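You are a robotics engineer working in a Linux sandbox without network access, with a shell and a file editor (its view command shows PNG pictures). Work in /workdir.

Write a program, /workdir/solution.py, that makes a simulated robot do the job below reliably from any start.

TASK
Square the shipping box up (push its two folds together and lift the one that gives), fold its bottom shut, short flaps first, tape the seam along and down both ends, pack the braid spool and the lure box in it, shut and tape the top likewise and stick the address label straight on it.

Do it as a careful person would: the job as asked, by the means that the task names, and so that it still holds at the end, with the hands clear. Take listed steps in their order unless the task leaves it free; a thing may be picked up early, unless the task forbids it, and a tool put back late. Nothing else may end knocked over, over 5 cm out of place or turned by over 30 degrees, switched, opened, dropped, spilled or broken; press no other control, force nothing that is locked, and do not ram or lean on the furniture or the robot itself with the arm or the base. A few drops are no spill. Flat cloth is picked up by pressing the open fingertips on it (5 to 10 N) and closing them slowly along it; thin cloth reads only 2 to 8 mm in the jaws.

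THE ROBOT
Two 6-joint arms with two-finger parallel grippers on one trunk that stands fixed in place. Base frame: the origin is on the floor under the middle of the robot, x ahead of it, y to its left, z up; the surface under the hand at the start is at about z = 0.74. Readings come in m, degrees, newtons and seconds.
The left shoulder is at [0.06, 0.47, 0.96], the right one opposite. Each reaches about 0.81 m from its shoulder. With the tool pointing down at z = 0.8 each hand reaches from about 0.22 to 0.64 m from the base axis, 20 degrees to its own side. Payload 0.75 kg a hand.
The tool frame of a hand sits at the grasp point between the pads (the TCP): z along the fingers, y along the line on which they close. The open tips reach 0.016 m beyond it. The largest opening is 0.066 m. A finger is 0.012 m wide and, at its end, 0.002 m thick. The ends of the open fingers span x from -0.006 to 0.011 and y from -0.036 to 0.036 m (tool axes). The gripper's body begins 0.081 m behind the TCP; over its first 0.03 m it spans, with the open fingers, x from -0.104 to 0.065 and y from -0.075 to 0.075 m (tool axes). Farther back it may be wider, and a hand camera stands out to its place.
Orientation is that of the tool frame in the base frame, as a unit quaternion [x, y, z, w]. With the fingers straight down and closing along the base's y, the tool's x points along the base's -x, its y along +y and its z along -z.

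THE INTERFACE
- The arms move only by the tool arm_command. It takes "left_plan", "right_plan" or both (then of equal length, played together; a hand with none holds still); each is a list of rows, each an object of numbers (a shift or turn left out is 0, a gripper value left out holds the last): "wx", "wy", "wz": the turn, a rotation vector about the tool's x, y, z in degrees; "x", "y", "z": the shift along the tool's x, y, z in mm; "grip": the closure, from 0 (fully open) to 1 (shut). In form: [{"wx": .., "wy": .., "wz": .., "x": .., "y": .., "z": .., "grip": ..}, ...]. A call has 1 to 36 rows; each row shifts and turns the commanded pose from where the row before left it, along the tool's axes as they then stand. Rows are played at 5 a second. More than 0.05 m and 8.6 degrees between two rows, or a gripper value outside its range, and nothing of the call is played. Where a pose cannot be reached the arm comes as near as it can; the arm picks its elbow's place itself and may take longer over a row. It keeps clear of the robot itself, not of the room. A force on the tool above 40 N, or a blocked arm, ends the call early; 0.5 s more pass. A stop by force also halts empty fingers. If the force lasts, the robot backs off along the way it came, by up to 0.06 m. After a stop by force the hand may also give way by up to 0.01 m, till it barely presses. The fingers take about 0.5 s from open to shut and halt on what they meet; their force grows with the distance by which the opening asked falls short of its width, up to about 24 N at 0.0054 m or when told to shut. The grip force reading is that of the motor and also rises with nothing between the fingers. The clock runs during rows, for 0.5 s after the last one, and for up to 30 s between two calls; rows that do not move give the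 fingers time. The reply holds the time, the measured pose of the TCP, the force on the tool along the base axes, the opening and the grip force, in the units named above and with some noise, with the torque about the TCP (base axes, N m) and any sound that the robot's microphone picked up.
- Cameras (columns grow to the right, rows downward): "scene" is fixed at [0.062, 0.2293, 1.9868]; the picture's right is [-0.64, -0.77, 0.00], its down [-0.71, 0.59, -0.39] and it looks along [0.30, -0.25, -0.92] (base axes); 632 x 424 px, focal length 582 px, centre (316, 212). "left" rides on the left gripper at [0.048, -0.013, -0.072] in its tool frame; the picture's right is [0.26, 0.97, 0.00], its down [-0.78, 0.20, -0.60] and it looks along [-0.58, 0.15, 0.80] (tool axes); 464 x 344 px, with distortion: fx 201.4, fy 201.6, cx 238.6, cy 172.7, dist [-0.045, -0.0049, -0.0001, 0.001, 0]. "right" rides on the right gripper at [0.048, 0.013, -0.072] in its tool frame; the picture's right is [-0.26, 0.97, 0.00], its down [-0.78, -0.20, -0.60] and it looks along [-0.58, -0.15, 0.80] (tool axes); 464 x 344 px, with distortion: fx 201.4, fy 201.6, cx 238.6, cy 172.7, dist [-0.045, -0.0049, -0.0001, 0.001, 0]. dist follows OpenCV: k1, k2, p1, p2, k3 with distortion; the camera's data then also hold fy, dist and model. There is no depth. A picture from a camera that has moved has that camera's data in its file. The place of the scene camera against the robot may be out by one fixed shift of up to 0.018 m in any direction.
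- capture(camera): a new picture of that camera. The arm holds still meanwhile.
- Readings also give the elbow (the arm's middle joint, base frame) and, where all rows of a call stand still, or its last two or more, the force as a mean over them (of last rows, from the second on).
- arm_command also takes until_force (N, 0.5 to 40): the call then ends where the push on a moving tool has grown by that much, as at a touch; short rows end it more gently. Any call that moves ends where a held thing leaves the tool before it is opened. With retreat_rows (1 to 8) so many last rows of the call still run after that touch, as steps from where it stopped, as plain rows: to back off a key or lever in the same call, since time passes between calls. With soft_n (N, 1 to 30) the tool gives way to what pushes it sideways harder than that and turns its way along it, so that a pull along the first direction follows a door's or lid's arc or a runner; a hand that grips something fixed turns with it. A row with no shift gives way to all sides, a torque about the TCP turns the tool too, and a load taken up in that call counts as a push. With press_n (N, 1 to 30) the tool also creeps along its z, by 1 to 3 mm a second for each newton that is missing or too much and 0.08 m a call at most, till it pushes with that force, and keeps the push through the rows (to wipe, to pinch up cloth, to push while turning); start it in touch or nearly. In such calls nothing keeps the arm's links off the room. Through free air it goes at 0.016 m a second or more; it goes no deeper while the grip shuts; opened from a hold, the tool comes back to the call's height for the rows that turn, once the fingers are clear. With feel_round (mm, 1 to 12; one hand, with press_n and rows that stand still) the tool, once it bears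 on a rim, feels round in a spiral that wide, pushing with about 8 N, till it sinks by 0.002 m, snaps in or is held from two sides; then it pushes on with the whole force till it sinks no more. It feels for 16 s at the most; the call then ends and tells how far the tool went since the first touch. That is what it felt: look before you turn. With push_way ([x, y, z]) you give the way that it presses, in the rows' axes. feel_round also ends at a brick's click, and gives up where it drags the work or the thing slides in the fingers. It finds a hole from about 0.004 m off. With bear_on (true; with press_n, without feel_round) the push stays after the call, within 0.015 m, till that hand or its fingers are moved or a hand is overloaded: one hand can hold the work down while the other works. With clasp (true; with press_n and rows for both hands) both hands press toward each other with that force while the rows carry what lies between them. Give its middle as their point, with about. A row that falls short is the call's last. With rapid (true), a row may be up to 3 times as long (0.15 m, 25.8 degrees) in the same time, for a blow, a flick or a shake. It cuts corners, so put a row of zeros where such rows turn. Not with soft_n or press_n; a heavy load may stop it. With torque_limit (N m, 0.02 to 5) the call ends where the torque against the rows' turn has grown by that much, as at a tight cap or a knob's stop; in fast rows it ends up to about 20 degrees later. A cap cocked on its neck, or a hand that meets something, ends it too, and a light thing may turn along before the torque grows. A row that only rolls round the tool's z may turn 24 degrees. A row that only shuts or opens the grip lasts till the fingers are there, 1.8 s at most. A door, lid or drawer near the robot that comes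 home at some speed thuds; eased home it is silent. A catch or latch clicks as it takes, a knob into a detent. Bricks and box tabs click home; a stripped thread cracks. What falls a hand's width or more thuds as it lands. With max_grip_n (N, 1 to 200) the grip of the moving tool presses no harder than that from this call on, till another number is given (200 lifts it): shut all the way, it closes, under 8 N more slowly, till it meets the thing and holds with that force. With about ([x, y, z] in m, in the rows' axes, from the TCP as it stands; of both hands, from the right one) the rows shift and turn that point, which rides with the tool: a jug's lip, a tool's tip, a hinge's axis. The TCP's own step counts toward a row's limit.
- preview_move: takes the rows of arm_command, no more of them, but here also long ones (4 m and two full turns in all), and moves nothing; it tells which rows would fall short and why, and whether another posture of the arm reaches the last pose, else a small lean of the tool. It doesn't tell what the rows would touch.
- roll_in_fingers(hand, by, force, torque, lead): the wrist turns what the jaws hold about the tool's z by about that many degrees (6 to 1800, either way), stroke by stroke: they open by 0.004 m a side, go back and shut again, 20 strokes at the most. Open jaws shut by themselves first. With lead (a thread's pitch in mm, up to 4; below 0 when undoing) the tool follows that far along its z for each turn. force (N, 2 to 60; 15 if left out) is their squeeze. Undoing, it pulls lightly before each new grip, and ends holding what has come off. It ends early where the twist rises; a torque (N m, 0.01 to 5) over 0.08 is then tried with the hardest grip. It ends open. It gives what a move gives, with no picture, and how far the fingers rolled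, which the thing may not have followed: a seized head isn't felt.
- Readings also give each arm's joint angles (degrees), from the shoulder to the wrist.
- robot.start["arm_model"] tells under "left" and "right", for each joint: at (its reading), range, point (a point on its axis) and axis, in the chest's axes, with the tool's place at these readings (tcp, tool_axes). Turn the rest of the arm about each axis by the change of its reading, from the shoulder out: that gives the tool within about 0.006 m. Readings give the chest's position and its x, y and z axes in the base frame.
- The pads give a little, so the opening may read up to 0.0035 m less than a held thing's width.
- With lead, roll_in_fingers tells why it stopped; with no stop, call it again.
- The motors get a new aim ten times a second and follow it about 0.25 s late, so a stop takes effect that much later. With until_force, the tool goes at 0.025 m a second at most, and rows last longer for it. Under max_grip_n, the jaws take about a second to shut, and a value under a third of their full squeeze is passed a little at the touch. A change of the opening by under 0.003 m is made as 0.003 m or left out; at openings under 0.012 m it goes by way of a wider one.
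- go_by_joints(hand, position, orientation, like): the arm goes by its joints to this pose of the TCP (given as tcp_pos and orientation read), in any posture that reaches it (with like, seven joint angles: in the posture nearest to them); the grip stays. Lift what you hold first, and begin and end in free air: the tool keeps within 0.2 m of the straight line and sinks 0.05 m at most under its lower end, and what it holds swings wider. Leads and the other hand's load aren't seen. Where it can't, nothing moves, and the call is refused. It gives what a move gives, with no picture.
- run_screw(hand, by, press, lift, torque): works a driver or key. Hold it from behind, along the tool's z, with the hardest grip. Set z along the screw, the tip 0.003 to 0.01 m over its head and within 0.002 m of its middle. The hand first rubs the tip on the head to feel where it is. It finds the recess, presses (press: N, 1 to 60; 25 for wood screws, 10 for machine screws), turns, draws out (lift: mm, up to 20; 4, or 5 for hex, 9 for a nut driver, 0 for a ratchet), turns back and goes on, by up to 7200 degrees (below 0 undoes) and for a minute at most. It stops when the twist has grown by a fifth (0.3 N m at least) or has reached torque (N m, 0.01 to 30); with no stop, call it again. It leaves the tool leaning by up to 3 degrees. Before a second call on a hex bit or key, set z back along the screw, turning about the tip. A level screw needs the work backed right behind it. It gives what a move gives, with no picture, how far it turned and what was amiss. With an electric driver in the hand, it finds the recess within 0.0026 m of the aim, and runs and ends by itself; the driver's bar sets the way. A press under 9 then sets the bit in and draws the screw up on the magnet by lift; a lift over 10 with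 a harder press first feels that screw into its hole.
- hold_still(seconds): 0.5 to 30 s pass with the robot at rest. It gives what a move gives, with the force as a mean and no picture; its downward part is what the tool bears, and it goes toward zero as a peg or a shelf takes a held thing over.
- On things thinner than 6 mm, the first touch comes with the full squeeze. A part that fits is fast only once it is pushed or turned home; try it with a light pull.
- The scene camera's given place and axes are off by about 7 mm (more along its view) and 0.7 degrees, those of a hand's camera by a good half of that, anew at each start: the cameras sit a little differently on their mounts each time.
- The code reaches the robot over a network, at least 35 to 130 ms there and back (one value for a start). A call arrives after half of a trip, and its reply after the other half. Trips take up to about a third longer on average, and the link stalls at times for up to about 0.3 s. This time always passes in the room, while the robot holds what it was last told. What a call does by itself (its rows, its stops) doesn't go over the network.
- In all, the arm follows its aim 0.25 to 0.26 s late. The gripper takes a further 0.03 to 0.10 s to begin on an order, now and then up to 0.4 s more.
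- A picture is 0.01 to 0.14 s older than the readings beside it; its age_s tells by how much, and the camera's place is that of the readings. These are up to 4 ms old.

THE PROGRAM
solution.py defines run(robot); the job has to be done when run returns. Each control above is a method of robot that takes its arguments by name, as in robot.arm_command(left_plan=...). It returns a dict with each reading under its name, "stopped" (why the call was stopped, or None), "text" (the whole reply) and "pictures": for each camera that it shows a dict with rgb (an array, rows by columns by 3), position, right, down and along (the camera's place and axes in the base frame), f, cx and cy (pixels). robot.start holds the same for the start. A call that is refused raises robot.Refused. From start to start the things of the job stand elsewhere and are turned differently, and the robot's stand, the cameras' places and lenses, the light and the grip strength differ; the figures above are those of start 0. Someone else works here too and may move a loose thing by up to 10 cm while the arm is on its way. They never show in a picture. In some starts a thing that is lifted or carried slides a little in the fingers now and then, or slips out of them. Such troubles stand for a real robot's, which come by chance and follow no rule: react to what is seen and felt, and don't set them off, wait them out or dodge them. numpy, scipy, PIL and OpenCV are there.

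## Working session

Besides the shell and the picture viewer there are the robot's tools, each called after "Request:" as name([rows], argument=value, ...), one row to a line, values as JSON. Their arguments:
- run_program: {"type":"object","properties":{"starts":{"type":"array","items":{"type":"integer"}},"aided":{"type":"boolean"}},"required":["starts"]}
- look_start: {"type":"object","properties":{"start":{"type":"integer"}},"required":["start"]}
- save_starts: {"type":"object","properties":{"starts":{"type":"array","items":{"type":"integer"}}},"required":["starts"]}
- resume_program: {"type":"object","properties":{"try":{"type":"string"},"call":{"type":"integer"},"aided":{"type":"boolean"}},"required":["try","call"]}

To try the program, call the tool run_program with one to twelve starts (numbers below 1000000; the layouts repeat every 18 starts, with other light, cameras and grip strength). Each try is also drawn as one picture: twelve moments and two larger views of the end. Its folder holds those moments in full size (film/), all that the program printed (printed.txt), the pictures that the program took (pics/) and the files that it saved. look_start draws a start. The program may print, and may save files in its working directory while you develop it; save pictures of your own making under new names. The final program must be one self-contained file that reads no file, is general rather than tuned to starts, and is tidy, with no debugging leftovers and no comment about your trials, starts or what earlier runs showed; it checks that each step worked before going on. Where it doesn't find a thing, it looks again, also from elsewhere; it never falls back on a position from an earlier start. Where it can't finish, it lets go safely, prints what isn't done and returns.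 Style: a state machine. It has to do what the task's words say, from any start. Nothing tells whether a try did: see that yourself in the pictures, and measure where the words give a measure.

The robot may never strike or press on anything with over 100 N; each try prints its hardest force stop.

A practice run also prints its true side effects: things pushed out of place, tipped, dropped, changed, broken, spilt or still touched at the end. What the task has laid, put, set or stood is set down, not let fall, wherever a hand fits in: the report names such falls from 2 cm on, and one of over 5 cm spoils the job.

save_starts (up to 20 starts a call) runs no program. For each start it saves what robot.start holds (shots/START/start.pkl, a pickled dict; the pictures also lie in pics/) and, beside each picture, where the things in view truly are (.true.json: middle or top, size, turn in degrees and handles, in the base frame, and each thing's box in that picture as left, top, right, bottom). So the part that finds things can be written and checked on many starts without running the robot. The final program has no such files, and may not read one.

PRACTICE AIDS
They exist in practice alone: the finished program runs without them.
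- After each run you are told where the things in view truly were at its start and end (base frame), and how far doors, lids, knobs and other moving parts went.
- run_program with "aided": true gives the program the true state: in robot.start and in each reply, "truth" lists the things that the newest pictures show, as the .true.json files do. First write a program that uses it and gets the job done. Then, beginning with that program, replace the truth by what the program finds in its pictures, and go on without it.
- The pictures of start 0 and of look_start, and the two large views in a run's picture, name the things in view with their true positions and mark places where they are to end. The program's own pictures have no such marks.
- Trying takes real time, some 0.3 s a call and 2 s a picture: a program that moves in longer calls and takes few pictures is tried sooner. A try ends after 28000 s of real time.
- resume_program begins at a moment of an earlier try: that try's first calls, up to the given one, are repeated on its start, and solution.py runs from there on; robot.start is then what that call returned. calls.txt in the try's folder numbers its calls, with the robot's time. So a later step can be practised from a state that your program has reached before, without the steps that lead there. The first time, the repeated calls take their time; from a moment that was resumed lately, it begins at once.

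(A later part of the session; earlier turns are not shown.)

Request:
run_program(starts=[248,249,250,251,252,253,254,255,256,257,258,259])

```text
start 248: the program ran to its end; ended at 1092 s after 566 calls; force stops 0; side effects: none; picture: runs/148_start248/film.png
truly, at the start (base frame, m): shipping box middle [0.38, -0.106, 0.742], turned -88.0 degrees; braid spool middle [0.457, 0.135, 0.76], turned -109.0 degrees; shipping box inside top [0.336, -0.108, 0.828], turned -88.0 degrees; lure box middle [0.36, 0.125, 0.757], turned -87.0 degrees; address label middle [0.611, 0.128, 0.815], turned -84.0 degrees; shipping box left bottom flap middle [0.289, -0.074, 0.749], turned to 0.0 degrees (shut 90.0, open 0.0); shipping box front bottom flap middle [0.286, -0.109, 0.742], turned to 0.0 degrees (shut 90.0, open 0.0); shipping box left wall middle [0.379, -0.071, 0.749], turned to 2.0 degrees (shut 90.0, open 0.0); shipping box back bottom flap middle [0.293, -0.279, 0.752], turned to 0.0 degrees (shut 90.0, open 0.0); shipping box back wall middle [0.386, -0.276, 0.752], turned to 178.0 degrees (shut 90.0, open 0.0); shipping box left top flap middle [0.469, -0.067, 0.749], turned to 0.0 degrees (shut 90.0, open 0.0); shipping box front top flap middle [0.474, -0.102, 0.742], turned to 0.0 degrees (shut 90.0, open 0.0); label feeder middle [0.637, 0.131, 0.777], turned -84.0 degrees; shipping box back top flap middle [0.48, -0.272, 0.752], turned to 0.0 degrees (shut 90.0, open 0.0)
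truly, at the end (base frame, m): address label middle [0.417, -0.065, 0.845], turned -124.0 degrees; black crank grip middle [0.48, 0.485, 0.766], turned -90.0 degrees; flanged drag sleeve middle [0.48, 0.57, 0.759], turned -90.0 degrees; red tape gun middle [0.511, -0.54, 0.77], turned -21.0 degrees; gold cap nut middle [0.55, 0.5, 0.757], turned -90.0 degrees; black drag washer middle [0.55, 0.57, 0.759], turned -90.0 degrees; parts board middle [0.555, 0.585, 0.751], turned -90.0 degrees; crank arm middle [0.623, 0.51, 0.772], turned 180.0 degrees
truly, parts that move: shipping box left bottom flap turns from 90 (shut) to 0 (open) degrees: 0 at the start, 0 to 144 on the way, 89.7 at the end; shipping box front bottom flap turns from 90 (shut) to 0 (open) degrees: 0 at the start, -11.3 to 90.3 on the way, 90 at the end; shipping box left wall turns from 90 (shut) to 0 (open) degrees: 2 at the start, 2 to 135 on the way, 88.2 at the end; shipping box back bottom flap turns from 90 (shut) to 0 (open) degrees: 0 at the start, -13.7 to 90.3 on the way, 90 at the end; shipping box back wall turns from 90 (shut) to 0 (open) degrees: 178 at the start, 45 to 178 on the way, 91.8 at the end; shipping box left top flap turns from 90 (shut) to 0 (open) degrees: 0 at the start, -1.5 to 142.8 on the way, 90 at the end; shipping box front top flap turns from 90 (shut) to 0 (open) degrees: 0 at the start, -1.4 to 90.3 on the way, 90.3 at the end; shipping box back top flap turns from 90 (shut) to 0 (open) degrees: 0 at the start, -1.3 to 90.3 on the way, 90.2 at the end
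The box is packed, taped and labelled.

start 249: the program ran to its end; ended at 1084 s after 573 calls; force stops 0; side effects: none; picture: runs/148_start249/film.png
truly, at the start (base frame, m): shipping box middle [0.433, -0.047, 0.742], turned -99.0 degrees; braid spool middle [0.493, 0.196, 0.76], turned 94.0 degrees; shipping box inside top [0.389, -0.039, 0.828], turned -99.0 degrees; lure box middle [0.34, 0.194, 0.757], turned -90.0 degrees; address label middle [0.643, 0.171, 0.815], turned -92.0 degrees; shipping box back bottom flap middle [0.313, -0.199, 0.752], turned to 0.0 degrees (shut 90.0, open 0.0); shipping box back wall middle [0.406, -0.214, 0.752], turned to 178.0 degrees (shut 90.0, open 0.0); shipping box front bottom flap middle [0.34, -0.032, 0.742], turned to 0.0 degrees (shut 90.0, open 0.0); shipping box left bottom flap middle [0.349, 0.002, 0.749], turned to 0.0 degrees (shut 90.0, open 0.0); shipping box left wall middle [0.438, -0.012, 0.749], turned to 2.0 degrees (shut 90.0, open 0.0); shipping box back top flap middle [0.498, -0.229, 0.752], turned to 0.0 degrees (shut 90.0, open 0.0); shipping box front top flap middle [0.525, -0.062, 0.742], turned to 0.0 degrees (shut 90.0, open 0.0); shipping box left top flap middle [0.527, -0.026, 0.749], turned to 0.0 degrees (shut 90.0, open 0.0); red tape gun middle [0.455, -0.421, 0.769], turned -5.0 degrees; label feeder middle [0.669, 0.17, 0.777], turned -92.0 degrees
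truly, at the end (base frame, m): address label middle [0.418, -0.077, 0.845], turned -126.0 degrees; black crank grip middle [0.48, 0.535, 0.766], turned -90.0 degrees; red tape gun middle [0.456, -0.425, 0.769], turned -6.0 degrees; flanged drag sleeve middle [0.48, 0.62, 0.759], turned -90.0 degrees; gold cap nut middle [0.55, 0.55, 0.757], turned -90.0 degrees; black drag washer middle [0.55, 0.62, 0.759], turned -90.0 degrees; shipping box back wall middle [0.349, -0.181, 0.792], turned to 91.8 degrees (shut 90.0, open 0.0)
truly, parts that move: shipping box back bottom flap turns from 90 (shut) to 0 (open) degrees: 0 at the start, -12.5 to 90.3 on the way, 90 at the end; shipping box back wall turns from 90 (shut) to 0 (open) degrees: 178 at the start, 45 to 178 on the way, 91.8 at the end; shipping box front bottom flap turns from 90 (shut) to 0 (open) degrees: 0 at the start, -11.5 to 90.3 on the way, 90 at the end; shipping box left bottom flap turns from 90 (shut) to 0 (open) degrees: 0 at the start, 0 to 143.9 on the way, 89.7 at the end; shipping box left wall turns from 90 (shut) to 0 (open) degrees: 2 at the start, 2 to 135 on the way, 88.2 at the end; shipping box back top flap turns from 90 (shut) to 0 (open) degrees: 0 at the start, -1.1 to 90.3 on the way, 90.1 at the end; shipping box front top flap turns from 90 (shut) to 0 (open) degrees: 0 at the start, 0 to 90.3 on the way, 90.3 at the end; shipping box left top flap turns from 90 (shut) to 0 (open) degrees: 0 at the start, -1.7 to 142.8 on the way, 90 at the end
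The box is packed, taped and labelled.

start 250: the program ran to its end; ended at 1207 s after 622 calls; force stops 0; side effects: none; picture: runs/148_start250/film.png
truly, at the start (base frame, m): shipping box middle [0.463, -0.074, 0.742], turned -73.0 degrees; braid spool middle [0.438, 0.17, 0.76], turned 127.0 degrees; shipping box inside top [0.42, -0.087, 0.828], turned -73.0 degrees; lure box middle [0.329, 0.174, 0.757], turned -110.0 degrees; address label middle [0.553, 0.155, 0.815], turned -93.0 degrees; shipping box left bottom flap middle [0.367, -0.066, 0.749], turned to 0.0 degrees (shut 90.0, open 0.0); shipping box front bottom flap middle [0.373, -0.101, 0.742], turned to 0.0 degrees (shut 90.0, open 0.0); label feeder middle [0.579, 0.153, 0.777], turned -93.0 degrees; shipping box left wall middle [0.453, -0.04, 0.749], turned to 2.0 degrees (shut 90.0, open 0.0); shipping box back bottom flap middle [0.423, -0.263, 0.752], turned to 0.0 degrees (shut 90.0, open 0.0); shipping box back wall middle [0.513, -0.236, 0.752], turned to 178.0 degrees (shut 90.0, open 0.0); shipping box left top flap middle [0.539, -0.014, 0.749], turned to 0.0 degrees (shut 90.0, open 0.0); shipping box front top flap middle [0.553, -0.046, 0.742], turned to 0.0 degrees (shut 90.0, open 0.0); black crank grip middle [0.48, 0.535, 0.766], turned -90.0 degrees; shipping box back top flap middle [0.602, -0.209, 0.752], turned to 0.0 degrees (shut 90.0, open 0.0)
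truly, at the end (base frame, m): shipping box middle [0.455, -0.025, 0.792], turned -39.0 degrees; address label middle [0.428, -0.063, 0.845], turned -128.0 degrees; black crank grip middle [0.48, 0.535, 0.766], turned -90.0 degrees; flanged drag sleeve middle [0.48, 0.62, 0.759], turned -90.0 degrees; gold cap nut middle [0.55, 0.55, 0.757], turned -90.0 degrees; red tape gun middle [0.528, -0.418, 0.769], turned 13.0 degrees; black drag washer middle [0.55, 0.62, 0.759], turned -90.0 degrees
truly, parts that move: shipping box left bottom flap turns from 90 (shut) to 0 (open) degrees: 0 at the start, 0 to 143.8 on the way, 89.7 at the end; shipping box front bottom flap turns from 90 (shut) to 0 (open) degrees: 0 at the start, -12.5 to 90.3 on the way, 90 at the end; shipping box left wall turns from 90 (shut) to 0 (open) degrees: 2 at the start, 2 to 135 on the way, 88.1 at the end; shipping box back bottom flap turns from 90 (shut) to 0 (open) degrees: 0 at the start, -12.6 to 90.3 on the way, 90 at the end; shipping box back wall turns from 90 (shut) to 0 (open) degrees: 178 at the start, 45 to 178 on the way, 91.9 at the end; shipping box left top flap turns from 90 (shut) to 0 (open) degrees: 0 at the start, -1.4 to 142.9 on the way, 90 at the end; shipping box front top flap turns from 90 (shut) to 0 (open) degrees: 0 at the start, -0.1 to 90.3 on the way, 90.3 at the end; shipping box back top flap turns from 90 (shut) to 0 (open) degrees: 0 at the start, -1.5 to 90.3 on the way, 90.1 at the end
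The box is packed, taped and labelled.

start 251: the program ran to its end; ended at 1148 s after 576 calls; force stops 0; side effects: none; picture: runs/148_start251/film.png
truly, at the start (base frame, m): shipping box middle [0.447, -0.12, 0.742], turned -83.0 degrees; braid spool middle [0.433, 0.094, 0.76], turned -19.0 degrees; shipping box inside top [0.402, -0.125, 0.828], turned -83.0 degrees; lure box middle [0.399, 0.208, 0.757], turned 146.0 degrees; address label middle [0.59, 0.139, 0.815], turned -88.0 degrees; shipping box left bottom flap middle [0.353, -0.096, 0.749], turned to 0.0 degrees (shut 90.0, open 0.0); shipping box front bottom flap middle [0.353, -0.131, 0.742], turned to 0.0 degrees (shut 90.0, open 0.0); label feeder middle [0.616, 0.14, 0.777], turned -88.0 degrees; shipping box back bottom flap middle [0.373, -0.3, 0.752], turned to 0.0 degrees (shut 90.0, open 0.0); shipping box left wall middle [0.443, -0.085, 0.749], turned to 2.0 degrees (shut 90.0, open 0.0); shipping box back wall middle [0.466, -0.289, 0.752], turned to 178.0 degrees (shut 90.0, open 0.0); shipping box left top flap middle [0.532, -0.075, 0.749], turned to 0.0 degrees (shut 90.0, open 0.0); shipping box front top flap middle [0.54, -0.11, 0.742], turned to 0.0 degrees (shut 90.0, open 0.0); shipping box back top flap middle [0.559, -0.278, 0.752], turned to 0.0 degrees (shut 90.0, open 0.0); black crank grip middle [0.53, 0.485, 0.766], turned -90.0 degrees
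truly, at the end (base frame, m): address label middle [0.419, -0.077, 0.845], turned -120.0 degrees; black crank grip middle [0.53, 0.485, 0.766], turned -90.0 degrees; flanged drag sleeve middle [0.53, 0.57, 0.759], turned -90.0 degrees; red tape gun middle [0.553, -0.487, 0.769], turned 20.0 degrees; gold cap nut middle [0.6, 0.5, 0.757], turned -90.0 degrees; shipping box back wall middle [0.354, -0.184, 0.792], turned to 92.1 degrees (shut 90.0, open 0.0); black drag washer middle [0.6, 0.57, 0.759], turned -90.0 degrees; shipping box back top flap middle [0.376, -0.147, 0.843], turned to 89.9 degrees (shut 90.0, open 0.0)
truly, parts that move: shipping box left bottom flap turns from 90 (shut) to 0 (open) degrees: 0 at the start, 0 to 144.6 on the way, 89.7 at the end; shipping box front bottom flap turns from 90 (shut) to 0 (open) degrees: 0 at the start, -11.4 to 90.3 on the way, 90 at the end; shipping box back bottom flap turns from 90 (shut) to 0 (open) degrees: 0 at the start, -12.2 to 90.3 on the way, 90 at the end; shipping box left wall turns from 90 (shut) to 0 (open) degrees: 2 at the start, 2 to 135 on the way, 87.9 at the end; shipping box back wall turns from 90 (shut) to 0 (open) degrees: 178 at the start, 45 to 178 on the way, 92.1 at the end; shipping box left top flap turns from 90 (shut) to 0 (open) degrees: 0 at the start, -1.2 to 143.8 on the way, 90 at the end; shipping box front top flap turns from 90 (shut) to 0 (open) degrees: 0 at the start, -0.4 to 90.3 on the way, 90.3 at the end; shipping box back top flap turns from 90 (shut) to 0 (open) degrees: 0 at the start, -2 to 90.3 on the way, 89.9 at the end
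The box is packed, taped and labelled.

start 252: the program ran to its end; ended at 1187 s after 610 calls; force stops 0; side effects: none; picture: runs/148_start252/film.png
truly, at the start (base frame, m): shipping box middle [0.4, -0.09, 0.742], turned -90.0 degrees; braid spool middle [0.358, 0.067, 0.76], turned -87.0 degrees; shipping box inside top [0.355, -0.09, 0.828], turned -90.0 degrees; lure box middle [0.29, 0.14, 0.757], turned -87.0 degrees; address label middle [0.52, 0.14, 0.815], turned -90.0 degrees; shipping box back bottom flap middle [0.306, -0.26, 0.752], turned to 0.0 degrees (shut 90.0, open 0.0); shipping box front bottom flap middle [0.306, -0.09, 0.742], turned to 0.0 degrees (shut 90.0, open 0.0); shipping box left bottom flap middle [0.31, -0.055, 0.749], turned to 0.0 degrees (shut 90.0, open 0.0); shipping box back wall middle [0.4, -0.26, 0.752], turned to 178.0 degrees (shut 90.0, open 0.0); shipping box left wall middle [0.4, -0.055, 0.749], turned to 2.0 degrees (shut 90.0, open 0.0); label feeder middle [0.546, 0.14, 0.777], turned -90.0 degrees; shipping box back top flap middle [0.494, -0.26, 0.752], turned to 0.0 degrees (shut 90.0, open 0.0); shipping box front top flap middle [0.494, -0.09, 0.742], turned to 0.0 degrees (shut 90.0, open 0.0); shipping box left top flap middle [0.49, -0.055, 0.749], turned to 0.0 degrees (shut 90.0, open 0.0); black crank grip middle [0.43, 0.485, 0.766], turned -90.0 degrees; red tape gun middle [0.414, -0.491, 0.769], turned 10.0 degrees
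truly, at the end (base frame, m): shipping box middle [0.451, -0.023, 0.792], turned -32.0 degrees; address label middle [0.426, -0.063, 0.845], turned -122.0 degrees; black crank grip middle [0.43, 0.485, 0.766], turned -90.0 degrees; red tape gun middle [0.42, -0.492, 0.769], turned 10.0 degrees; flanged drag sleeve middle [0.43, 0.57, 0.759], turned -90.0 degrees; gold cap nut middle [0.5, 0.5, 0.757], turned -90.0 degrees; black drag washer middle [0.5, 0.57, 0.759], turned -90.0 degrees; parts board middle [0.505, 0.585, 0.751], turned -90.0 degrees; crank arm middle [0.573, 0.51, 0.772], turned 180.0 degrees
truly, parts that move: shipping box back bottom flap turns from 90 (shut) to 0 (open) degrees: 0 at the start, -12.6 to 90.3 on the way, 90 at the end; shipping box front bottom flap turns from 90 (shut) to 0 (open) degrees: 0 at the start, -10.8 to 90.3 on the way, 90 at the end; shipping box left bottom flap turns from 90 (shut) to 0 (open) degrees: 0 at the start, 0 to 144.5 on the way, 89.7 at the end; shipping box back wall turns from 90 (shut) to 0 (open) degrees: 178 at the start, 45 to 178 on the way, 91.9 at the end; shipping box left wall turns from 90 (shut) to 0 (open) degrees: 2 at the start, 2 to 135 on the way, 88.1 at the end; shipping box back top flap turns from 90 (shut) to 0 (open) degrees: 0 at the start, -1.5 to 90.3 on the way, 90.1 at the end; shipping box front top flap turns from 90 (shut) to 0 (open) degrees: 0 at the start, 0 to 90.3 on the way, 90.3 at the end; shipping box left top flap turns from 90 (shut) to 0 (open) degrees: 0 at the start, -1.6 to 143 on the way, 90 at the end
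The box is packed, taped and labelled.

start 253: the program ran to its end; ended at 1089 s after 574 calls; force stops 0; side effects: none; picture: runs/148_start253/film.png
truly, at the start (base frame, m): shipping box middle [0.384, -0.011, 0.742], turned -107.0 degrees; braid spool middle [0.436, 0.177, 0.76], turned -137.0 degrees; shipping box inside top [0.341, 0.002, 0.828], turned -107.0 degrees; lure box middle [0.342, 0.328, 0.757], turned 112.0 degrees; address label middle [0.551, 0.245, 0.815], turned -115.0 degrees; shipping box front bottom flap middle [0.294, 0.016, 0.742], turned to 0.0 degrees (shut 90.0, open 0.0); shipping box left bottom flap middle [0.307, 0.049, 0.749], turned to 0.0 degrees (shut 90.0, open 0.0); label feeder middle [0.575, 0.234, 0.777], turned -115.0 degrees; shipping box left wall middle [0.394, 0.023, 0.749], turned to 2.0 degrees (shut 90.0, open 0.0); shipping box back bottom flap middle [0.245, -0.147, 0.752], turned to 0.0 degrees (shut 90.0, open 0.0); shipping box back wall middle [0.335, -0.174, 0.752], turned to 178.0 degrees (shut 90.0, open 0.0); shipping box left top flap middle [0.48, -0.003, 0.749], turned to 0.0 degrees (shut 90.0, open 0.0); shipping box front top flap middle [0.474, -0.038, 0.742], turned to 0.0 degrees (shut 90.0, open 0.0); shipping box back top flap middle [0.425, -0.2, 0.752], turned to 0.0 degrees (shut 90.0, open 0.0); black crank grip middle [0.43, 0.585, 0.766], turned -90.0 degrees; gold cap nut middle [0.5, 0.6, 0.757], turned -90.0 degrees
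truly, at the end (base frame, m): shipping box middle [0.44, -0.019, 0.792], turned -34.0 degrees; address label middle [0.417, -0.058, 0.845], turned -124.0 degrees; black crank grip middle [0.43, 0.585, 0.766], turned -90.0 degrees; red tape gun middle [0.455, -0.403, 0.769], turned 20.0 degrees; gold cap nut middle [0.5, 0.6, 0.757], turned -90.0 degrees; flanged drag sleeve middle [0.43, 0.67, 0.759], turned -90.0 degrees; black drag washer middle [0.5, 0.67, 0.759], turned -90.0 degrees; label feeder middle [0.575, 0.234, 0.777], turned -115.0 degrees; crank arm middle [0.573, 0.61, 0.772], turned 180.0 degrees
truly, parts that move: shipping box front bottom flap turns from 90 (shut) to 0 (open) degrees: 0 at the start, -12 to 90.3 on the way, 90 at the end; shipping box left bottom flap turns from 90 (shut) to 0 (open) degrees: 0 at the start, 0 to 144.1 on the way, 89.7 at the end; shipping box left wall turns from 90 (shut) to 0 (open) degrees: 2 at the start, 2 to 135 on the way, 88.2 at the end; shipping box back bottom flap turns from 90 (shut) to 0 (open) degrees: 0 at the start, -11.3 to 90.3 on the way, 90 at the end; shipping box back wall turns from 90 (shut) to 0 (open) degrees: 178 at the start, 45 to 178 on the way, 91.8 at the end; shipping box left top flap turns from 90 (shut) to 0 (open) degrees: 0 at the start, -1.5 to 142.7 on the way, 90 at the end; shipping box front top flap turns from 90 (shut) to 0 (open) degrees: 0 at the start, -0.8 to 90.3 on the way, 90.3 at the end; shipping box back top flap turns from 90 (shut) to 0 (open) degrees: 0 at the start, -2.5 to 90.3 on the way, 90.1 at the end
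The box is packed, taped and labelled.

start 254: the program ran to its end; ended at 1152 s after 572 calls; force stops 0; side effects: none; picture: runs/148_start254/film.png
truly, at the start (base frame, m): shipping box middle [0.4, -0.09, 0.742], turned -90.0 degrees; braid spool middle [0.418, 0.152, 0.76], turned -67.0 degrees; shipping box inside top [0.355, -0.09, 0.828], turned -90.0 degrees; lure box middle [0.254, 0.204, 0.757], turned 94.0 degrees; address label middle [0.52, 0.14, 0.815], turned -90.0 degrees; label feeder middle [0.546, 0.14, 0.777], turned -90.0 degrees; shipping box left wall middle [0.4, -0.055, 0.749], turned to 2.0 degrees (shut 90.0, open 0.0); shipping box left bottom flap middle [0.31, -0.055, 0.749], turned to 0.0 degrees (shut 90.0, open 0.0); shipping box left top flap middle [0.49, -0.055, 0.749], turned to 0.0 degrees (shut 90.0, open 0.0); shipping box front bottom flap middle [0.306, -0.09, 0.742], turned to 0.0 degrees (shut 90.0, open 0.0); shipping box front top flap middle [0.494, -0.09, 0.742], turned to 0.0 degrees (shut 90.0, open 0.0); shipping box back bottom flap middle [0.306, -0.26, 0.752], turned to 0.0 degrees (shut 90.0, open 0.0); black crank grip middle [0.43, 0.485, 0.766], turned -90.0 degrees; shipping box back wall middle [0.4, -0.26, 0.752], turned to 178.0 degrees (shut 90.0, open 0.0); gold cap nut middle [0.5, 0.5, 0.757], turned -90.0 degrees; shipping box back top flap middle [0.494, -0.26, 0.752], turned to 0.0 degrees (shut 90.0, open 0.0)
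truly, at the end (base frame, m): address label middle [0.406, -0.071, 0.845], turned -124.0 degrees; black crank grip middle [0.43, 0.485, 0.766], turned -90.0 degrees; red tape gun middle [0.421, -0.492, 0.769], turned 10.0 degrees; flanged drag sleeve middle [0.43, 0.57, 0.759], turned -90.0 degrees; gold cap nut middle [0.5, 0.5, 0.757], turned -90.0 degrees; black drag washer middle [0.5, 0.57, 0.759], turned -90.0 degrees; parts board middle [0.505, 0.585, 0.751], turned -90.0 degrees; crank arm middle [0.573, 0.51, 0.772], turned 180.0 degrees
truly, parts that move: shipping box left wall turns from 90 (shut) to 0 (open) degrees: 2 at the start, 2 to 135 on the way, 87.9 at the end; shipping box left bottom flap turns from 90 (shut) to 0 (open) degrees: 0 at the start, 0 to 144.2 on the way, 89.7 at the end; shipping box left top flap turns from 90 (shut) to 0 (open) degrees: 0 at the start, -1.4 to 143.7 on the way, 90 at the end; shipping box front bottom flap turns from 90 (shut) to 0 (open) degrees: 0 at the start, -12.3 to 90.3 on the way, 90 at the end; shipping box front top flap turns from 90 (shut) to 0 (open) degrees: 0 at the start, -1.1 to 90.3 on the way, 90.3 at the end; shipping box back bottom flap turns from 90 (shut) to 0 (open) degrees: 0 at the start, -11.6 to 90.3 on the way, 90 at the end; shipping box back wall turns from 90 (shut) to 0 (open) degrees: 178 at the start, 45 to 178 on the way, 92.1 at the end; shipping box back top flap turns from 90 (shut) to 0 (open) degrees: 0 at the start, -2.1 to 90.3 on the way, 90.1 at the end
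The box is packed, taped and labelled.

start 255: the program ran to its end; ended at 1178 s after 574 calls; force stops 0; side effects: none; picture: runs/148_start255/film.png
truly, at the start (base frame, m): braid spool middle [0.383, 0.111, 0.76], turned -95.0 degrees; shipping box inside top [0.355, -0.14, 0.828], turned -90.0 degrees; lure box middle [0.283, 0.071, 0.757], turned 96.0 degrees; address label middle [0.52, 0.09, 0.815], turned -90.0 degrees; shipping box back wall middle [0.4, -0.31, 0.752], turned to 178.0 degrees (shut 90.0, open 0.0); shipping box back bottom flap middle [0.306, -0.31, 0.752], turned to 0.0 degrees (shut 90.0, open 0.0); shipping box back top flap middle [0.494, -0.31, 0.752], turned to 0.0 degrees (shut 90.0, open 0.0); shipping box front bottom flap middle [0.306, -0.14, 0.742], turned to 0.0 degrees (shut 90.0, open 0.0); shipping box left wall middle [0.4, -0.105, 0.749], turned to 2.0 degrees (shut 90.0, open 0.0); shipping box left bottom flap middle [0.31, -0.105, 0.749], turned to 0.0 degrees (shut 90.0, open 0.0); shipping box front top flap middle [0.494, -0.14, 0.742], turned to 0.0 degrees (shut 90.0, open 0.0); shipping box left top flap middle [0.49, -0.105, 0.749], turned to 0.0 degrees (shut 90.0, open 0.0); red tape gun middle [0.414, -0.541, 0.769], turned 10.0 degrees; leaflet middle [0.734, -0.225, 0.873], turned -90.0 degrees; label feeder middle [0.546, 0.09, 0.777], turned -90.0 degrees
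truly, at the end (base frame, m): shipping box middle [0.413, -0.062, 0.792], turned -31.0 degrees; address label middle [0.389, -0.101, 0.845], turned -121.0 degrees; black crank grip middle [0.43, 0.435, 0.766], turned -90.0 degrees; flanged drag sleeve middle [0.43, 0.52, 0.759], turned -90.0 degrees; red tape gun middle [0.419, -0.542, 0.769], turned 10.0 degrees; gold cap nut middle [0.5, 0.45, 0.757], turned -90.0 degrees; black drag washer middle [0.5, 0.52, 0.759], turned -90.0 degrees; parts board middle [0.505, 0.535, 0.751], turned -90.0 degrees; crank arm middle [0.573, 0.46, 0.772], turned 180.0 degrees; shipping box back top flap middle [0.351, -0.176, 0.843], turned to 90.1 degrees (shut 90.0, open 0.0); shipping box back wall middle [0.329, -0.213, 0.792], turned to 92.1 degrees (shut 90.0, open 0.0); shipping box right top flap middle [0.438, -0.179, 0.839], turned to 90.0 degrees (shut 90.0, open 0.0)
truly, parts that move: shipping box back wall turns from 90 (shut) to 0 (open) degrees: 178 at the start, 45 to 178 on the way, 92.1 at the end; shipping box back bottom flap turns from 90 (shut) to 0 (open) degrees: 0 at the start, -12.8 to 90.3 on the way, 90 at the end; shipping box back top flap turns from 90 (shut) to 0 (open) degrees: 0 at the start, -1.4 to 90.3 on the way, 90.1 at the end; shipping box front bottom flap turns from 90 (shut) to 0 (open) degrees: 0 at the start, -11.2 to 90.3 on the way, 90 at the end; shipping box left wall turns from 90 (shut) to 0 (open) degrees: 2 at the start, 2 to 135 on the way, 87.9 at the end; shipping box left bottom flap turns from 90 (shut) to 0 (open) degrees: 0 at the start, 0 to 144.4 on the way, 89.7 at the end; shipping box front top flap turns from 90 (shut) to 0 (open) degrees: 0 at the start, -0.7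 to 90.3 on the way, 90.3 at the end; shipping box left top flap turns from 90 (shut) to 0 (open) degrees: 0 at the start, -1.6 to 144.3 on the way, 90 at the end
The box is packed, taped and labelled.

start 256: the program ran to its end; ended at 1104 s after 443 calls; force stops 0; side effects: none; picture: runs/148_start256/film.png
truly, at the start (base frame, m): braid spool middle [0.41, 0.085, 0.76], turned -173.0 degrees; shipping box inside top [0.405, -0.09, 0.828], turned -90.0 degrees; lure box middle [0.389, 0.234, 0.757], turned -20.0 degrees; address label middle [0.57, 0.14, 0.815], turned -90.0 degrees; shipping box front bottom flap middle [0.356, -0.09, 0.742], turned to 0.0 degrees (shut 90.0, open 0.0); shipping box back bottom flap middle [0.356, -0.26, 0.752], turned to 0.0 degrees (shut 90.0, open 0.0); shipping box left bottom flap middle [0.36, -0.055, 0.749], turned to 0.0 degrees (shut 90.0, open 0.0); shipping box left wall middle [0.45, -0.055, 0.749], turned to 2.0 degrees (shut 90.0, open 0.0); shipping box back wall middle [0.45, -0.26, 0.752], turned to 178.0 degrees (shut 90.0, open 0.0); shipping box front top flap middle [0.544, -0.09, 0.742], turned to 0.0 degrees (shut 90.0, open 0.0); shipping box left top flap middle [0.54, -0.055, 0.749], turned to 0.0 degrees (shut 90.0, open 0.0); shipping box back top flap middle [0.544, -0.26, 0.752], turned to 0.0 degrees (shut 90.0, open 0.0); label feeder middle [0.596, 0.14, 0.777], turned -90.0 degrees; red tape gun middle [0.464, -0.491, 0.769], turned 10.0 degrees
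truly, at the end (base frame, m): braid spool middle [0.41, 0.085, 0.76], turned -173.0 degrees; shipping box inside top [0.405, -0.09, 0.828], turned -90.0 degrees; lure box middle [0.389, 0.234, 0.757], turned -20.0 degrees; address label middle [0.57, 0.14, 0.815], turned -90.0 degrees; black crank grip middle [0.48, 0.485, 0.766], turned -90.0 degrees; red tape gun middle [0.464, -0.491, 0.769], turned 10.0 degrees; flanged drag sleeve middle [0.48, 0.57, 0.759], turned -90.0 degrees; gold cap nut middle [0.55, 0.5, 0.757], turned -90.0 degrees; black drag washer middle [0.55, 0.57, 0.759], turned -90.0 degrees; shipping box right bottom flap middle [0.36, -0.295, 0.745], turned to -0.0 degrees (shut 90.0, open 0.0); parts board middle [0.555, 0.585, 0.751], turned -90.0 degrees; shipping box back bottom flap middle [0.356, -0.26, 0.752], turned to 0.0 degrees (shut 90.0, open 0.0); crank arm middle [0.623, 0.51, 0.772], turned 180.0 degrees; shipping box back wall middle [0.45, -0.26, 0.752], turned to 178.0 degrees (shut 90.0, open 0.0)
truly, parts that move: shipping box front bottom flap turns from 90 (shut) to 0 (open) degrees: 0 at the start, 0 to 0 on the way, 0 at the end; shipping box back bottom flap turns from 90 (shut) to 0 (open) degrees: 0 at the start, 0 to 0 on the way, 0 at the end; shipping box left bottom flap turns from 90 (shut) to 0 (open) degrees: 0 at the start, 0 to 0 on the way, 0 at the end; shipping box left wall turns from 90 (shut) to 0 (open) degrees: 2 at the start, 2 to 2 on the way, 2 at the end; shipping box back wall turns from 90 (shut) to 0 (open) degrees: 178 at the start, 178 to 178 on the way, 178 at the end; shipping box front top flap turns from 90 (shut) to 0 (open) degrees: 0 at the start, 0 to 0 on the way, 0 at the end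; shipping box left top flap turns from 90 (shut) to 0 (open) degrees: 0 at the start, 0 to 0 on the way, 0 at the end; shipping box back top flap turns from 90 (shut) to 0 (open) degrees: 0 at the start, 0 to 0 on the way, 0 at the end
Not done: square the box up, fold the bottom shut, tape the bottom, pack the box, fold the top shut, tape the top, stick the label on

start 257: the program ran to its end; ended at 1206 s after 595 calls; force stops 0; side effects: none; picture: runs/148_start257/film.png
truly, at the start (base frame, m): shipping box middle [0.385, -0.166, 0.742], turned -77.0 degrees; braid spool middle [0.399, 0.04, 0.76], turned 93.0 degrees; shipping box inside top [0.341, -0.176, 0.828], turned -77.0 degrees; lure box middle [0.338, 0.147, 0.757], turned -33.0 degrees; address label middle [0.56, 0.111, 0.815], turned -92.0 degrees; shipping box left wall middle [0.377, -0.132, 0.749], turned to 2.0 degrees (shut 90.0, open 0.0); shipping box front bottom flap middle [0.293, -0.187, 0.742], turned to 0.0 degrees (shut 90.0, open 0.0); shipping box left bottom flap middle [0.289, -0.152, 0.749], turned to 0.0 degrees (shut 90.0, open 0.0); shipping box back wall middle [0.423, -0.332, 0.752], turned to 178.0 degrees (shut 90.0, open 0.0); shipping box back bottom flap middle [0.331, -0.353, 0.752], turned to 0.0 degrees (shut 90.0, open 0.0); shipping box left top flap middle [0.464, -0.112, 0.749], turned to 0.0 degrees (shut 90.0, open 0.0); shipping box front top flap middle [0.476, -0.145, 0.742], turned to 0.0 degrees (shut 90.0, open 0.0); shipping box back top flap middle [0.514, -0.311, 0.752], turned to 0.0 degrees (shut 90.0, open 0.0); label feeder middle [0.586, 0.11, 0.777], turned -92.0 degrees; leaflet middle [0.725, -0.243, 0.873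], turned -92.0 degrees; red tape gun middle [0.414, -0.545, 0.769], turned 7.0 degrees
truly, at the end (base frame, m): address label middle [0.414, -0.075, 0.845], turned -126.0 degrees; black crank grip middle [0.43, 0.435, 0.766], turned -90.0 degrees; flanged drag sleeve middle [0.43, 0.52, 0.759], turned -90.0 degrees; red tape gun middle [0.418, -0.554, 0.769], turned 5.0 degrees; gold cap nut middle [0.5, 0.45, 0.757], turned -90.0 degrees; black drag washer middle [0.5, 0.52, 0.759], turned -90.0 degrees; parts board middle [0.505, 0.535, 0.751], turned -90.0 degrees; crank arm middle [0.573, 0.46, 0.772], turned -180.0 degrees; shipping box back wall middle [0.344, -0.179, 0.792], turned to 91.8 degrees (shut 90.0, open 0.0); shipping box back top flap middle [0.369, -0.144, 0.843], turned to 90.2 degrees (shut 90.0, open 0.0)
truly, parts that move: shipping box left wall turns from 90 (shut) to 0 (open) degrees: 2 at the start, 2 to 135 on the way, 88.2 at the end; shipping box front bottom flap turns from 90 (shut) to 0 (open) degrees: 0 at the start, -11 to 90.3 on the way, 90 at the end; shipping box left bottom flap turns from 90 (shut) to 0 (open) degrees: 0 at the start, 0 to 144.1 on the way, 89.7 at the end; shipping box back wall turns from 90 (shut) to 0 (open) degrees: 178 at the start, 45 to 178 on the way, 91.8 at the end; shipping box back bottom flap turns from 90 (shut) to 0 (open) degrees: 0 at the start, -12.4 to 90.3 on the way, 90 at the end; shipping box left top flap turns from 90 (shut) to 0 (open) degrees: 0 at the start, -1.6 to 143.5 on the way, 90 at the end; shipping box front top flap turns from 90 (shut) to 0 (open) degrees: 0 at the start, -0.6 to 90.3 on the way, 90.3 at the end; shipping box back top flap turns from 90 (shut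) to 0 (open) degrees: 0 at the start, -2.1 to 90.3 on the way, 90.2 at the end
The box is packed, taped and labelled.

start 258: the program ran to its end; ended at 1148 s after 578 calls; force stops 0; side effects: none; picture: runs/148_start258/film.png
truly, at the start (base frame, m): shipping box middle [0.329, -0.102, 0.742], turned -75.0 degrees; braid spool middle [0.303, 0.188, 0.76], turned 84.0 degrees; shipping box inside top [0.286, -0.114, 0.828], turned -75.0 degrees; lure box middle [0.405, 0.12, 0.757], turned -109.0 degrees; address label middle [0.552, 0.164, 0.815], turned -93.0 degrees; shipping box left wall middle [0.32, -0.069, 0.749], turned to 2.0 degrees (shut 90.0, open 0.0); shipping box left bottom flap middle [0.233, -0.092, 0.749], turned to 0.0 degrees (shut 90.0, open 0.0); shipping box left top flap middle [0.407, -0.045, 0.749], turned to 0.0 degrees (shut 90.0, open 0.0); shipping box front bottom flap middle [0.239, -0.127, 0.742], turned to 0.0 degrees (shut 90.0, open 0.0); shipping box front top flap middle [0.42, -0.078, 0.742], turned to 0.0 degrees (shut 90.0, open 0.0); shipping box back wall middle [0.374, -0.266, 0.752], turned to 178.0 degrees (shut 90.0, open 0.0); label feeder middle [0.578, 0.163, 0.777], turned -93.0 degrees; shipping box back bottom flap middle [0.283, -0.291, 0.752], turned to 0.0 degrees (shut 90.0, open 0.0); shipping box back top flap middle [0.464, -0.242, 0.752], turned to 0.0 degrees (shut 90.0, open 0.0); black crank grip middle [0.43, 0.485, 0.766], turned -90.0 degrees; gold cap nut middle [0.5, 0.5, 0.757], turned -90.0 degrees
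truly, at the end (base frame, m): address label middle [0.412, -0.068, 0.845], turned -125.0 degrees; black crank grip middle [0.43, 0.485, 0.766], turned -90.0 degrees; red tape gun middle [0.428, -0.535, 0.769], turned -2.0 degrees; flanged drag sleeve middle [0.43, 0.57, 0.759], turned -90.0 degrees; gold cap nut middle [0.5, 0.5, 0.757], turned -90.0 degrees; black drag washer middle [0.5, 0.57, 0.759], turned -90.0 degrees; parts board middle [0.505, 0.585, 0.751], turned -90.0 degrees; crank arm middle [0.573, 0.51, 0.772], turned 180.0 degrees
truly, parts that move: shipping box left wall turns from 90 (shut) to 0 (open) degrees: 2 at the start, 2 to 135 on the way, 88.2 at the end; shipping box left bottom flap turns from 90 (shut) to 0 (open) degrees: 0 at the start, 0 to 143.8 on the way, 89.7 at the end; shipping box left top flap turns from 90 (shut) to 0 (open) degrees: 0 at the start, -1.5 to 143 on the way, 90 at the end; shipping box front bottom flap turns from 90 (shut) to 0 (open) degrees: 0 at the start, -10.9 to 90.3 on the way, 90 at the end; shipping box front top flap turns from 90 (shut) to 0 (open) degrees: 0 at the start, -1.5 to 90.3 on the way, 90.3 at the end; shipping box back wall turns from 90 (shut) to 0 (open) degrees: 178 at the start, 45 to 178 on the way, 91.8 at the end; shipping box back bottom flap turns from 90 (shut) to 0 (open) degrees: 0 at the start, -11.6 to 90.3 on the way, 90 at the end; shipping box back top flap turns from 90 (shut) to 0 (open) degrees: 0 at the start, -1.9 to 90.3 on the way, 90.1 at the end
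The box is packed, taped and labelled.

start 259: the program ran to its end; ended at 1112 s after 579 calls; force stops 0; side effects: none; picture: runs/148_start259/film.png
truly, at the start (base frame, m): shipping box middle [0.4, -0.09, 0.742], turned -90.0 degrees; braid spool middle [0.394, 0.173, 0.76], turned -99.0 degrees; shipping box inside top [0.355, -0.09, 0.828], turned -90.0 degrees; lure box middle [0.249, 0.2, 0.757], turned 90.0 degrees; address label middle [0.52, 0.14, 0.815], turned -90.0 degrees; shipping box left bottom flap middle [0.31, -0.055, 0.749], turned to 0.0 degrees (shut 90.0, open 0.0); shipping box front bottom flap middle [0.306, -0.09, 0.742], turned to 0.0 degrees (shut 90.0, open 0.0); shipping box left wall middle [0.4, -0.055, 0.749], turned to 2.0 degrees (shut 90.0, open 0.0); shipping box back bottom flap middle [0.306, -0.26, 0.752], turned to 0.0 degrees (shut 90.0, open 0.0); shipping box back wall middle [0.4, -0.26, 0.752], turned to 178.0 degrees (shut 90.0, open 0.0); shipping box left top flap middle [0.49, -0.055, 0.749], turned to 0.0 degrees (shut 90.0, open 0.0); shipping box front top flap middle [0.494, -0.09, 0.742], turned to 0.0 degrees (shut 90.0, open 0.0); shipping box back top flap middle [0.494, -0.26, 0.752], turned to 0.0 degrees (shut 90.0, open 0.0); label feeder middle [0.546, 0.14, 0.777], turned -90.0 degrees
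truly, at the end (base frame, m): shipping box middle [0.439, -0.03, 0.792], turned -33.0 degrees; address label middle [0.417, -0.071, 0.845], turned -124.0 degrees; black crank grip middle [0.43, 0.485, 0.766], turned -90.0 degrees; red tape gun middle [0.417, -0.492, 0.769], turned 8.0 degrees; flanged drag sleeve middle [0.43, 0.57, 0.759], turned -90.0 degrees; gold cap nut middle [0.5, 0.5, 0.757], turned -90.0 degrees; black drag washer middle [0.5, 0.57, 0.759], turned -90.0 degrees; parts board middle [0.505, 0.585, 0.751], turned -90.0 degrees; crank arm middle [0.573, 0.51, 0.772], turned 180.0 degrees; shipping box back wall middle [0.346, -0.177, 0.792], turned to 91.3 degrees (shut 90.0, open 0.0)
truly, parts that move: shipping box left bottom flap turns from 90 (shut) to 0 (open) degrees: 0 at the start, 0 to 144.2 on the way, 89.7 at the end; shipping box front bottom flap turns from 90 (shut) to 0 (open) degrees: 0 at the start, -11 to 90.3 on the way, 90 at the end; shipping box left wall turns from 90 (shut) to 0 (open) degrees: 2 at the start, 2 to 135 on the way, 88.7 at the end; shipping box back bottom flap turns from 90 (shut) to 0 (open) degrees: 0 at the start, -12.5 to 90.3 on the way, 90 at the end; shipping box back wall turns from 90 (shut) to 0 (open) degrees: 178 at the start, 45 to 178 on the way, 91.3 at the end; shipping box left top flap turns from 90 (shut) to 0 (open) degrees: 0 at the start, -1.5 to 143.5 on the way, 90 at the end; shipping box front top flap turns from 90 (shut) to 0 (open) degrees: 0 at the start, -0.3 to 90.3 on the way, 90.3 at the end; shipping box back top flap turns from 90 (shut) to 0 (open) degrees: 0 at the start, -1.6 to 90.3 on the way, 90.1 at the end
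The box is packed, taped and labelled.
```

```bash
cd /workdir && cat /tmp/m.py; ls runs/148_start256/pics | head -40 | tr '\n' ' '; sed -n 1,165p src/b_see.py
```

```text
import sys,glob
from PIL import Image,ImageDraw
d=glob.glob(f'/workdir/runs/{int(sys.argv[1]):03d}_start{sys.argv[2]}')[0]+'/pics/'
n=[glob.glob(d+f'{int(k):03d}_*.png')[0] for k in sys.argv[3:]]
c=min(len(n),4); S=Image.new('RGB',(c*400,-(-len(n)//c)*290))
for i,k in enumerate(n):
    im=Image.open(k).convert('RGB').resize((400,290)); ImageDraw.Draw(im).text((3,3),k.split('/')[-1],fill='yellow'); S.paste(im,(i%c*400,i//c*290))
S.save('/tmp/a.png')
000_left.json 000_left.png 000_right.json 000_right.png 000_scene.json 000_scene.png 004_scene.json 004_scene.png 006_left.json 006_left.png 010_left.json 010_left.png 012_left.json 012_left.png 015_left.json 015_left.png 018_left.json 018_left.png 020_left.json 020_left.png 023_left.json 023_left.png 026_left.json 026_left.png 031_right.json 031_right.png 033_right.json 033_right.png 036_right.json 036_right.png 040_right.json 040_right.png 043_right.json 043_right.png 046_right.json 046_right.png 050_right.json 050_right.png 052_right.json 052_right.png 

# ------------------------------------------------------------------------------------ vision

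class Picture:
    """An undistorted, white-balanced picture with its camera's pose and maps of its colours."""

    def __init__(self, camera, data, tint=None):
        self.camera, self.f, self.centre = camera, float(data['f']), V(data['cx'], data['cy'])
        rgb = np.asarray(data['rgb'])
        if data.get('dist') is not None:
            def lens(fy):
                return np.array([[self.f, 0, data['cx']], [0, fy, data['cy']], [0, 0, 1]])
            rgb = cv2.undistort(rgb, lens(data.get('fy', self.f)), np.array(data['dist'], float), None, lens(self.f))
        self.size = V(rgb.shape[1], rgb.shape[0])
        u, _, vt = np.linalg.svd(np.column_stack([data['right'], data['down'], data['along']]))
        self.pose = np.array(data['position'], float), u @ vt
        smooth = cv2.GaussianBlur(rgb.astype('f4'), (0, 0), 0.7)
        self.tint = self.grey_tint(smooth) if tint is None else tint
        self.rgb = smooth * self.tint
        self.screens, self.maps = None, {}

    @staticmethod
    def grey_tint(rgb):
        pixels = rgb[::2, ::2].reshape(-1, 3)
        pixels = pixels[(pixels.min(1) > 50) & (pixels.max(1) < 245)]
        casts, cast = np.log(pixels[:, [0, 2]] / pixels[:, [1]]), np.zeros(2)
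        for radius in (0.22, 0.12, 0.06):
            near = np.linalg.norm(casts - cast, axis=1) < radius
            if near.any():
                cast = np.median(casts[near], 0)
        return np.exp(-V(cast[0], 0, cast[1])).astype('f4')

    def colour(self, name):
        """How much each pixel is of a colour, from 0 to 1."""
        if name not in self.maps:
            r, g, b = cv2.split(self.rgb)
            warm, red = (r - b) / (r + b + 14), (r - g) / (r + g + 14)
            self.maps[name] = np.clip({
                'warm': lambda: warm,
                'card': lambda: warm / 0.2 * (r > g),
                'orange': lambda: np.minimum((red - 0.08) / 0.1, (g - b) / (np.abs(r - b) + 10) * 8 - 0.5),
                'tape': lambda: np.minimum((warm - 0.27) / 0.2, (g - b) / (np.abs(r - b) + 10) * 8 - 1),
                'red': lambda: np.minimum(red / 0.25, 2 - (g - b) / (np.abs(r - b) + 10) * 7),
                'white': lambda: np.minimum(np.minimum(b, r) / 200, 1.15 - warm / 0.18),
            }[name](), 0, 1).astype('f4')
        return self.maps[name]

    def sample(self, image, pixels):
        flat = np.nan_to_num(pixels).reshape(-1, 2).astype('f4')
        flat = np.pad(flat, ((0, -len(flat) % 1024), (0, 0))).reshape(-1, 1024, 2)
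        if not len(flat):
            return np.zeros(pixels.shape[:-1] + image.shape[2:])
        values = cv2.remap(image, flat, None, cv2.INTER_LINEAR, borderMode=cv2.BORDER_REPLICATE)
        return values.reshape(-1, *image.shape[2:])[:pixels.size // 2].reshape(pixels.shape[:-1] + image.shape[2:])

    def depth(self, points):
        return (points - self.pose[0]) @ self.pose[1][:, 2]

    def project(self, points):
        local = (points - self.pose[0]) @ self.pose[1]
        return self.centre + self.f * local[..., :2] / np.maximum(local[..., 2:], 1e-3)

    def inside(self, pixels):
        return ((pixels > 4) & (pixels < self.size - 5)).all(-1)

    def hits(self, pixels, solids):
        """The depth of the nearest block behind each pixel, inf where there is none."""
        middles, axes, halves = solids
        rays = np.column_stack([(pixels - self.centre) / self.f, np.ones(len(pixels))]) @ self.pose[1].T
        start = np.einsum('bi,bij->bj', self.pose[0] - middles, axes)[:, None]
        way = rays @ axes
        way = np.where(np.abs(way) < 1e-9, 1e-9, way)
        t0, t1 = (-halves[:, None] - start) / way, (halves[:, None] - start) / way
        near, far = np.minimum(t0, t1).max(2), np.maximum(t0, t1).min(2)
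        return np.where((near <= far) & (far > 0), near, np.inf).min(0)

    def shows(self, points):
        """Which points lie in the picture and are not hidden by the robot."""
        pixels, depth = self.project(points), self.depth(points)
        return self.inside(pixels) & (depth > 0.03) & (self.hits(pixels, self.screens) > depth - 0.002)

    def hidden(self):
        """A map of the pixels that the robot covers."""
        if 'hidden' not in self.maps:
            columns, rows = np.meshgrid(np.arange(3, self.size[0], 6), np.arange(3, self.size[1], 6))
            covered = np.isfinite(self.hits(np.column_stack([columns.ravel(), rows.ravel()]), self.screens))
            self.maps['hidden'] = cv2.resize(covered.reshape(rows.shape).astype('f4'), self.rgb.shape[1::-1])
        return self.maps['hidden']

    def edges(self, colour, pixels, normals, reach):
        """Where the colour ends along each normal, and whether it ends there clearly."""
        offsets = np.arange(-reach - 3, reach + 3.1, 0.5)
        values = self.sample(self.colour(colour), pixels[:, None] + offsets[:, None] * normals[:, None])
        total = np.cumsum(np.pad(values, ((0, 0), (1, 0))), 1)
        drop = (2 * total[:, 6:-6] - total[:, :-12] - total[:, 12:]) / 6
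        offsets = offsets[5:-6] + 0.25
        rows = np.arange(len(pixels))
        best = np.clip(np.argmax(drop - 0.25 * (offsets / reach) ** 2, 1), 1, len(offsets) - 2)
        before, peak, after = (drop[rows, best + k] for k in (-1, 0, 1))
        fine = np.clip(0.5 * (before - after) / np.minimum(before - 2 * peak + after, -1e-6), -1, 1)
        return pixels + (offsets[best] + 0.5 * fine)[:, None] * normals, peak > 0.3


class Shape:
    """A thing of one colour. `build` makes its blocks from a vector of values; of the blocks
    named in `discs` only the ellipse in their x-y plane counts."""

    def __init__(self, colour, build, discs=(), pitch=0.012):
        self.colour, self.build, self.discs, self.pitch = colour, build, discs, pitch

    def edge_points(self, solids):
        """Points on all edges: the block of each, its place in that block and the edge's direction."""
        ids, places, ways = [], [], []
        for i, half in enumerate(solids[2]):
            if i in self.discs:
                angles = np.linspace(0, 2 * math.pi, 32, endpoint=False)
                ring = np.column_stack([np.cos(angles), np.sin(angles), 0 * angles])
                found = [(ring * half, np.cross(Z, ring))]
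            else:
                found = []
                for axis, s1, s2 in itertools.product(np.flatnonzero(half > 0.005), (-1, 1), (-1, 1)):
                    t = np.linspace(-1, 1, int(2 * half[axis] / self.pitch) + 3)[1:-1]
                    place = np.roll(np.column_stack([t, 0 * t + s1, 0 * t + s2]), axis, 1)
                    found.append((place * half, np.tile(np.eye(3)[axis], (len(t), 1))))
            for place, way in found:
                ids += [i] * len(place)
                places.append(place)
                ways.append(way)
        return np.array(ids), np.vstack(places), np.vstack(ways)

    @staticmethod
    def points(solids, ids, places):
        return solids[0][ids] + np.einsum('nij,nj->ni', solids[1][ids], places)

    def outline(self, picture, values, whole=False):
        """The points of the outline that a picture shows (or all), with their pixels and outward normals."""
        solids = self.build(values)
        ids, places, ways = self.edge_points(solids)
        points = self.points(solids, ids, places)
        keep = picture.depth(points) > 0.05 if whole else picture.shows(points)
        ids, places, ways = ids[keep], places[keep], ways[keep]
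        pixels = picture.project(self.points(solids, ids, places))
        along = picture.project(self.points(solids, ids, places + 1e-4 * ways)) - pixels
        normals = along[:, ::-1] * V(1, -1) / (np.linalg.norm(along, axis=1, keepdims=True) + 1e-12)
        round_ = np.isin(ids, self.discs)
        inward = picture.project(self.points(solids, ids, places * 0.9)) - pixels
        flat = tuple(np.delete(column, self.discs, 0) for column in solids)

        def free(distance):
            if not len(flat[0]):
                return np.ones(len(ids), bool)
            return np.isinf(picture.hits(pixels + distance * normals, flat))
        ahead, behind = free(0.05), free(-0.05)
        normals[np.where(round_, (inward * normals).sum(1) > 0, behind)] *= -1
        keep = free(2) & free(5) & (round_ | ((ahead != behind) & ~free(-2) & ~free(-4)))
        return ids[keep], places[keep], pixels[keep], normals[keep]

    def landmarks(self, picture, values):
        """The points of the outline that lie on an edge in a picture, with that edge's pixels and normals."""
        ids, places, pixels, normals = self.outline(picture, values)
        found, clear = picture.edges(self.colour, pixels, normals, 3)
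        return self.points(self.build(values), ids, places)[clear], found[clear], normals[clear]

    def fit(self, pictures, values, spread, reaches=(12, 6, 3, 3), adjust=None, extra=None, also=()):
```

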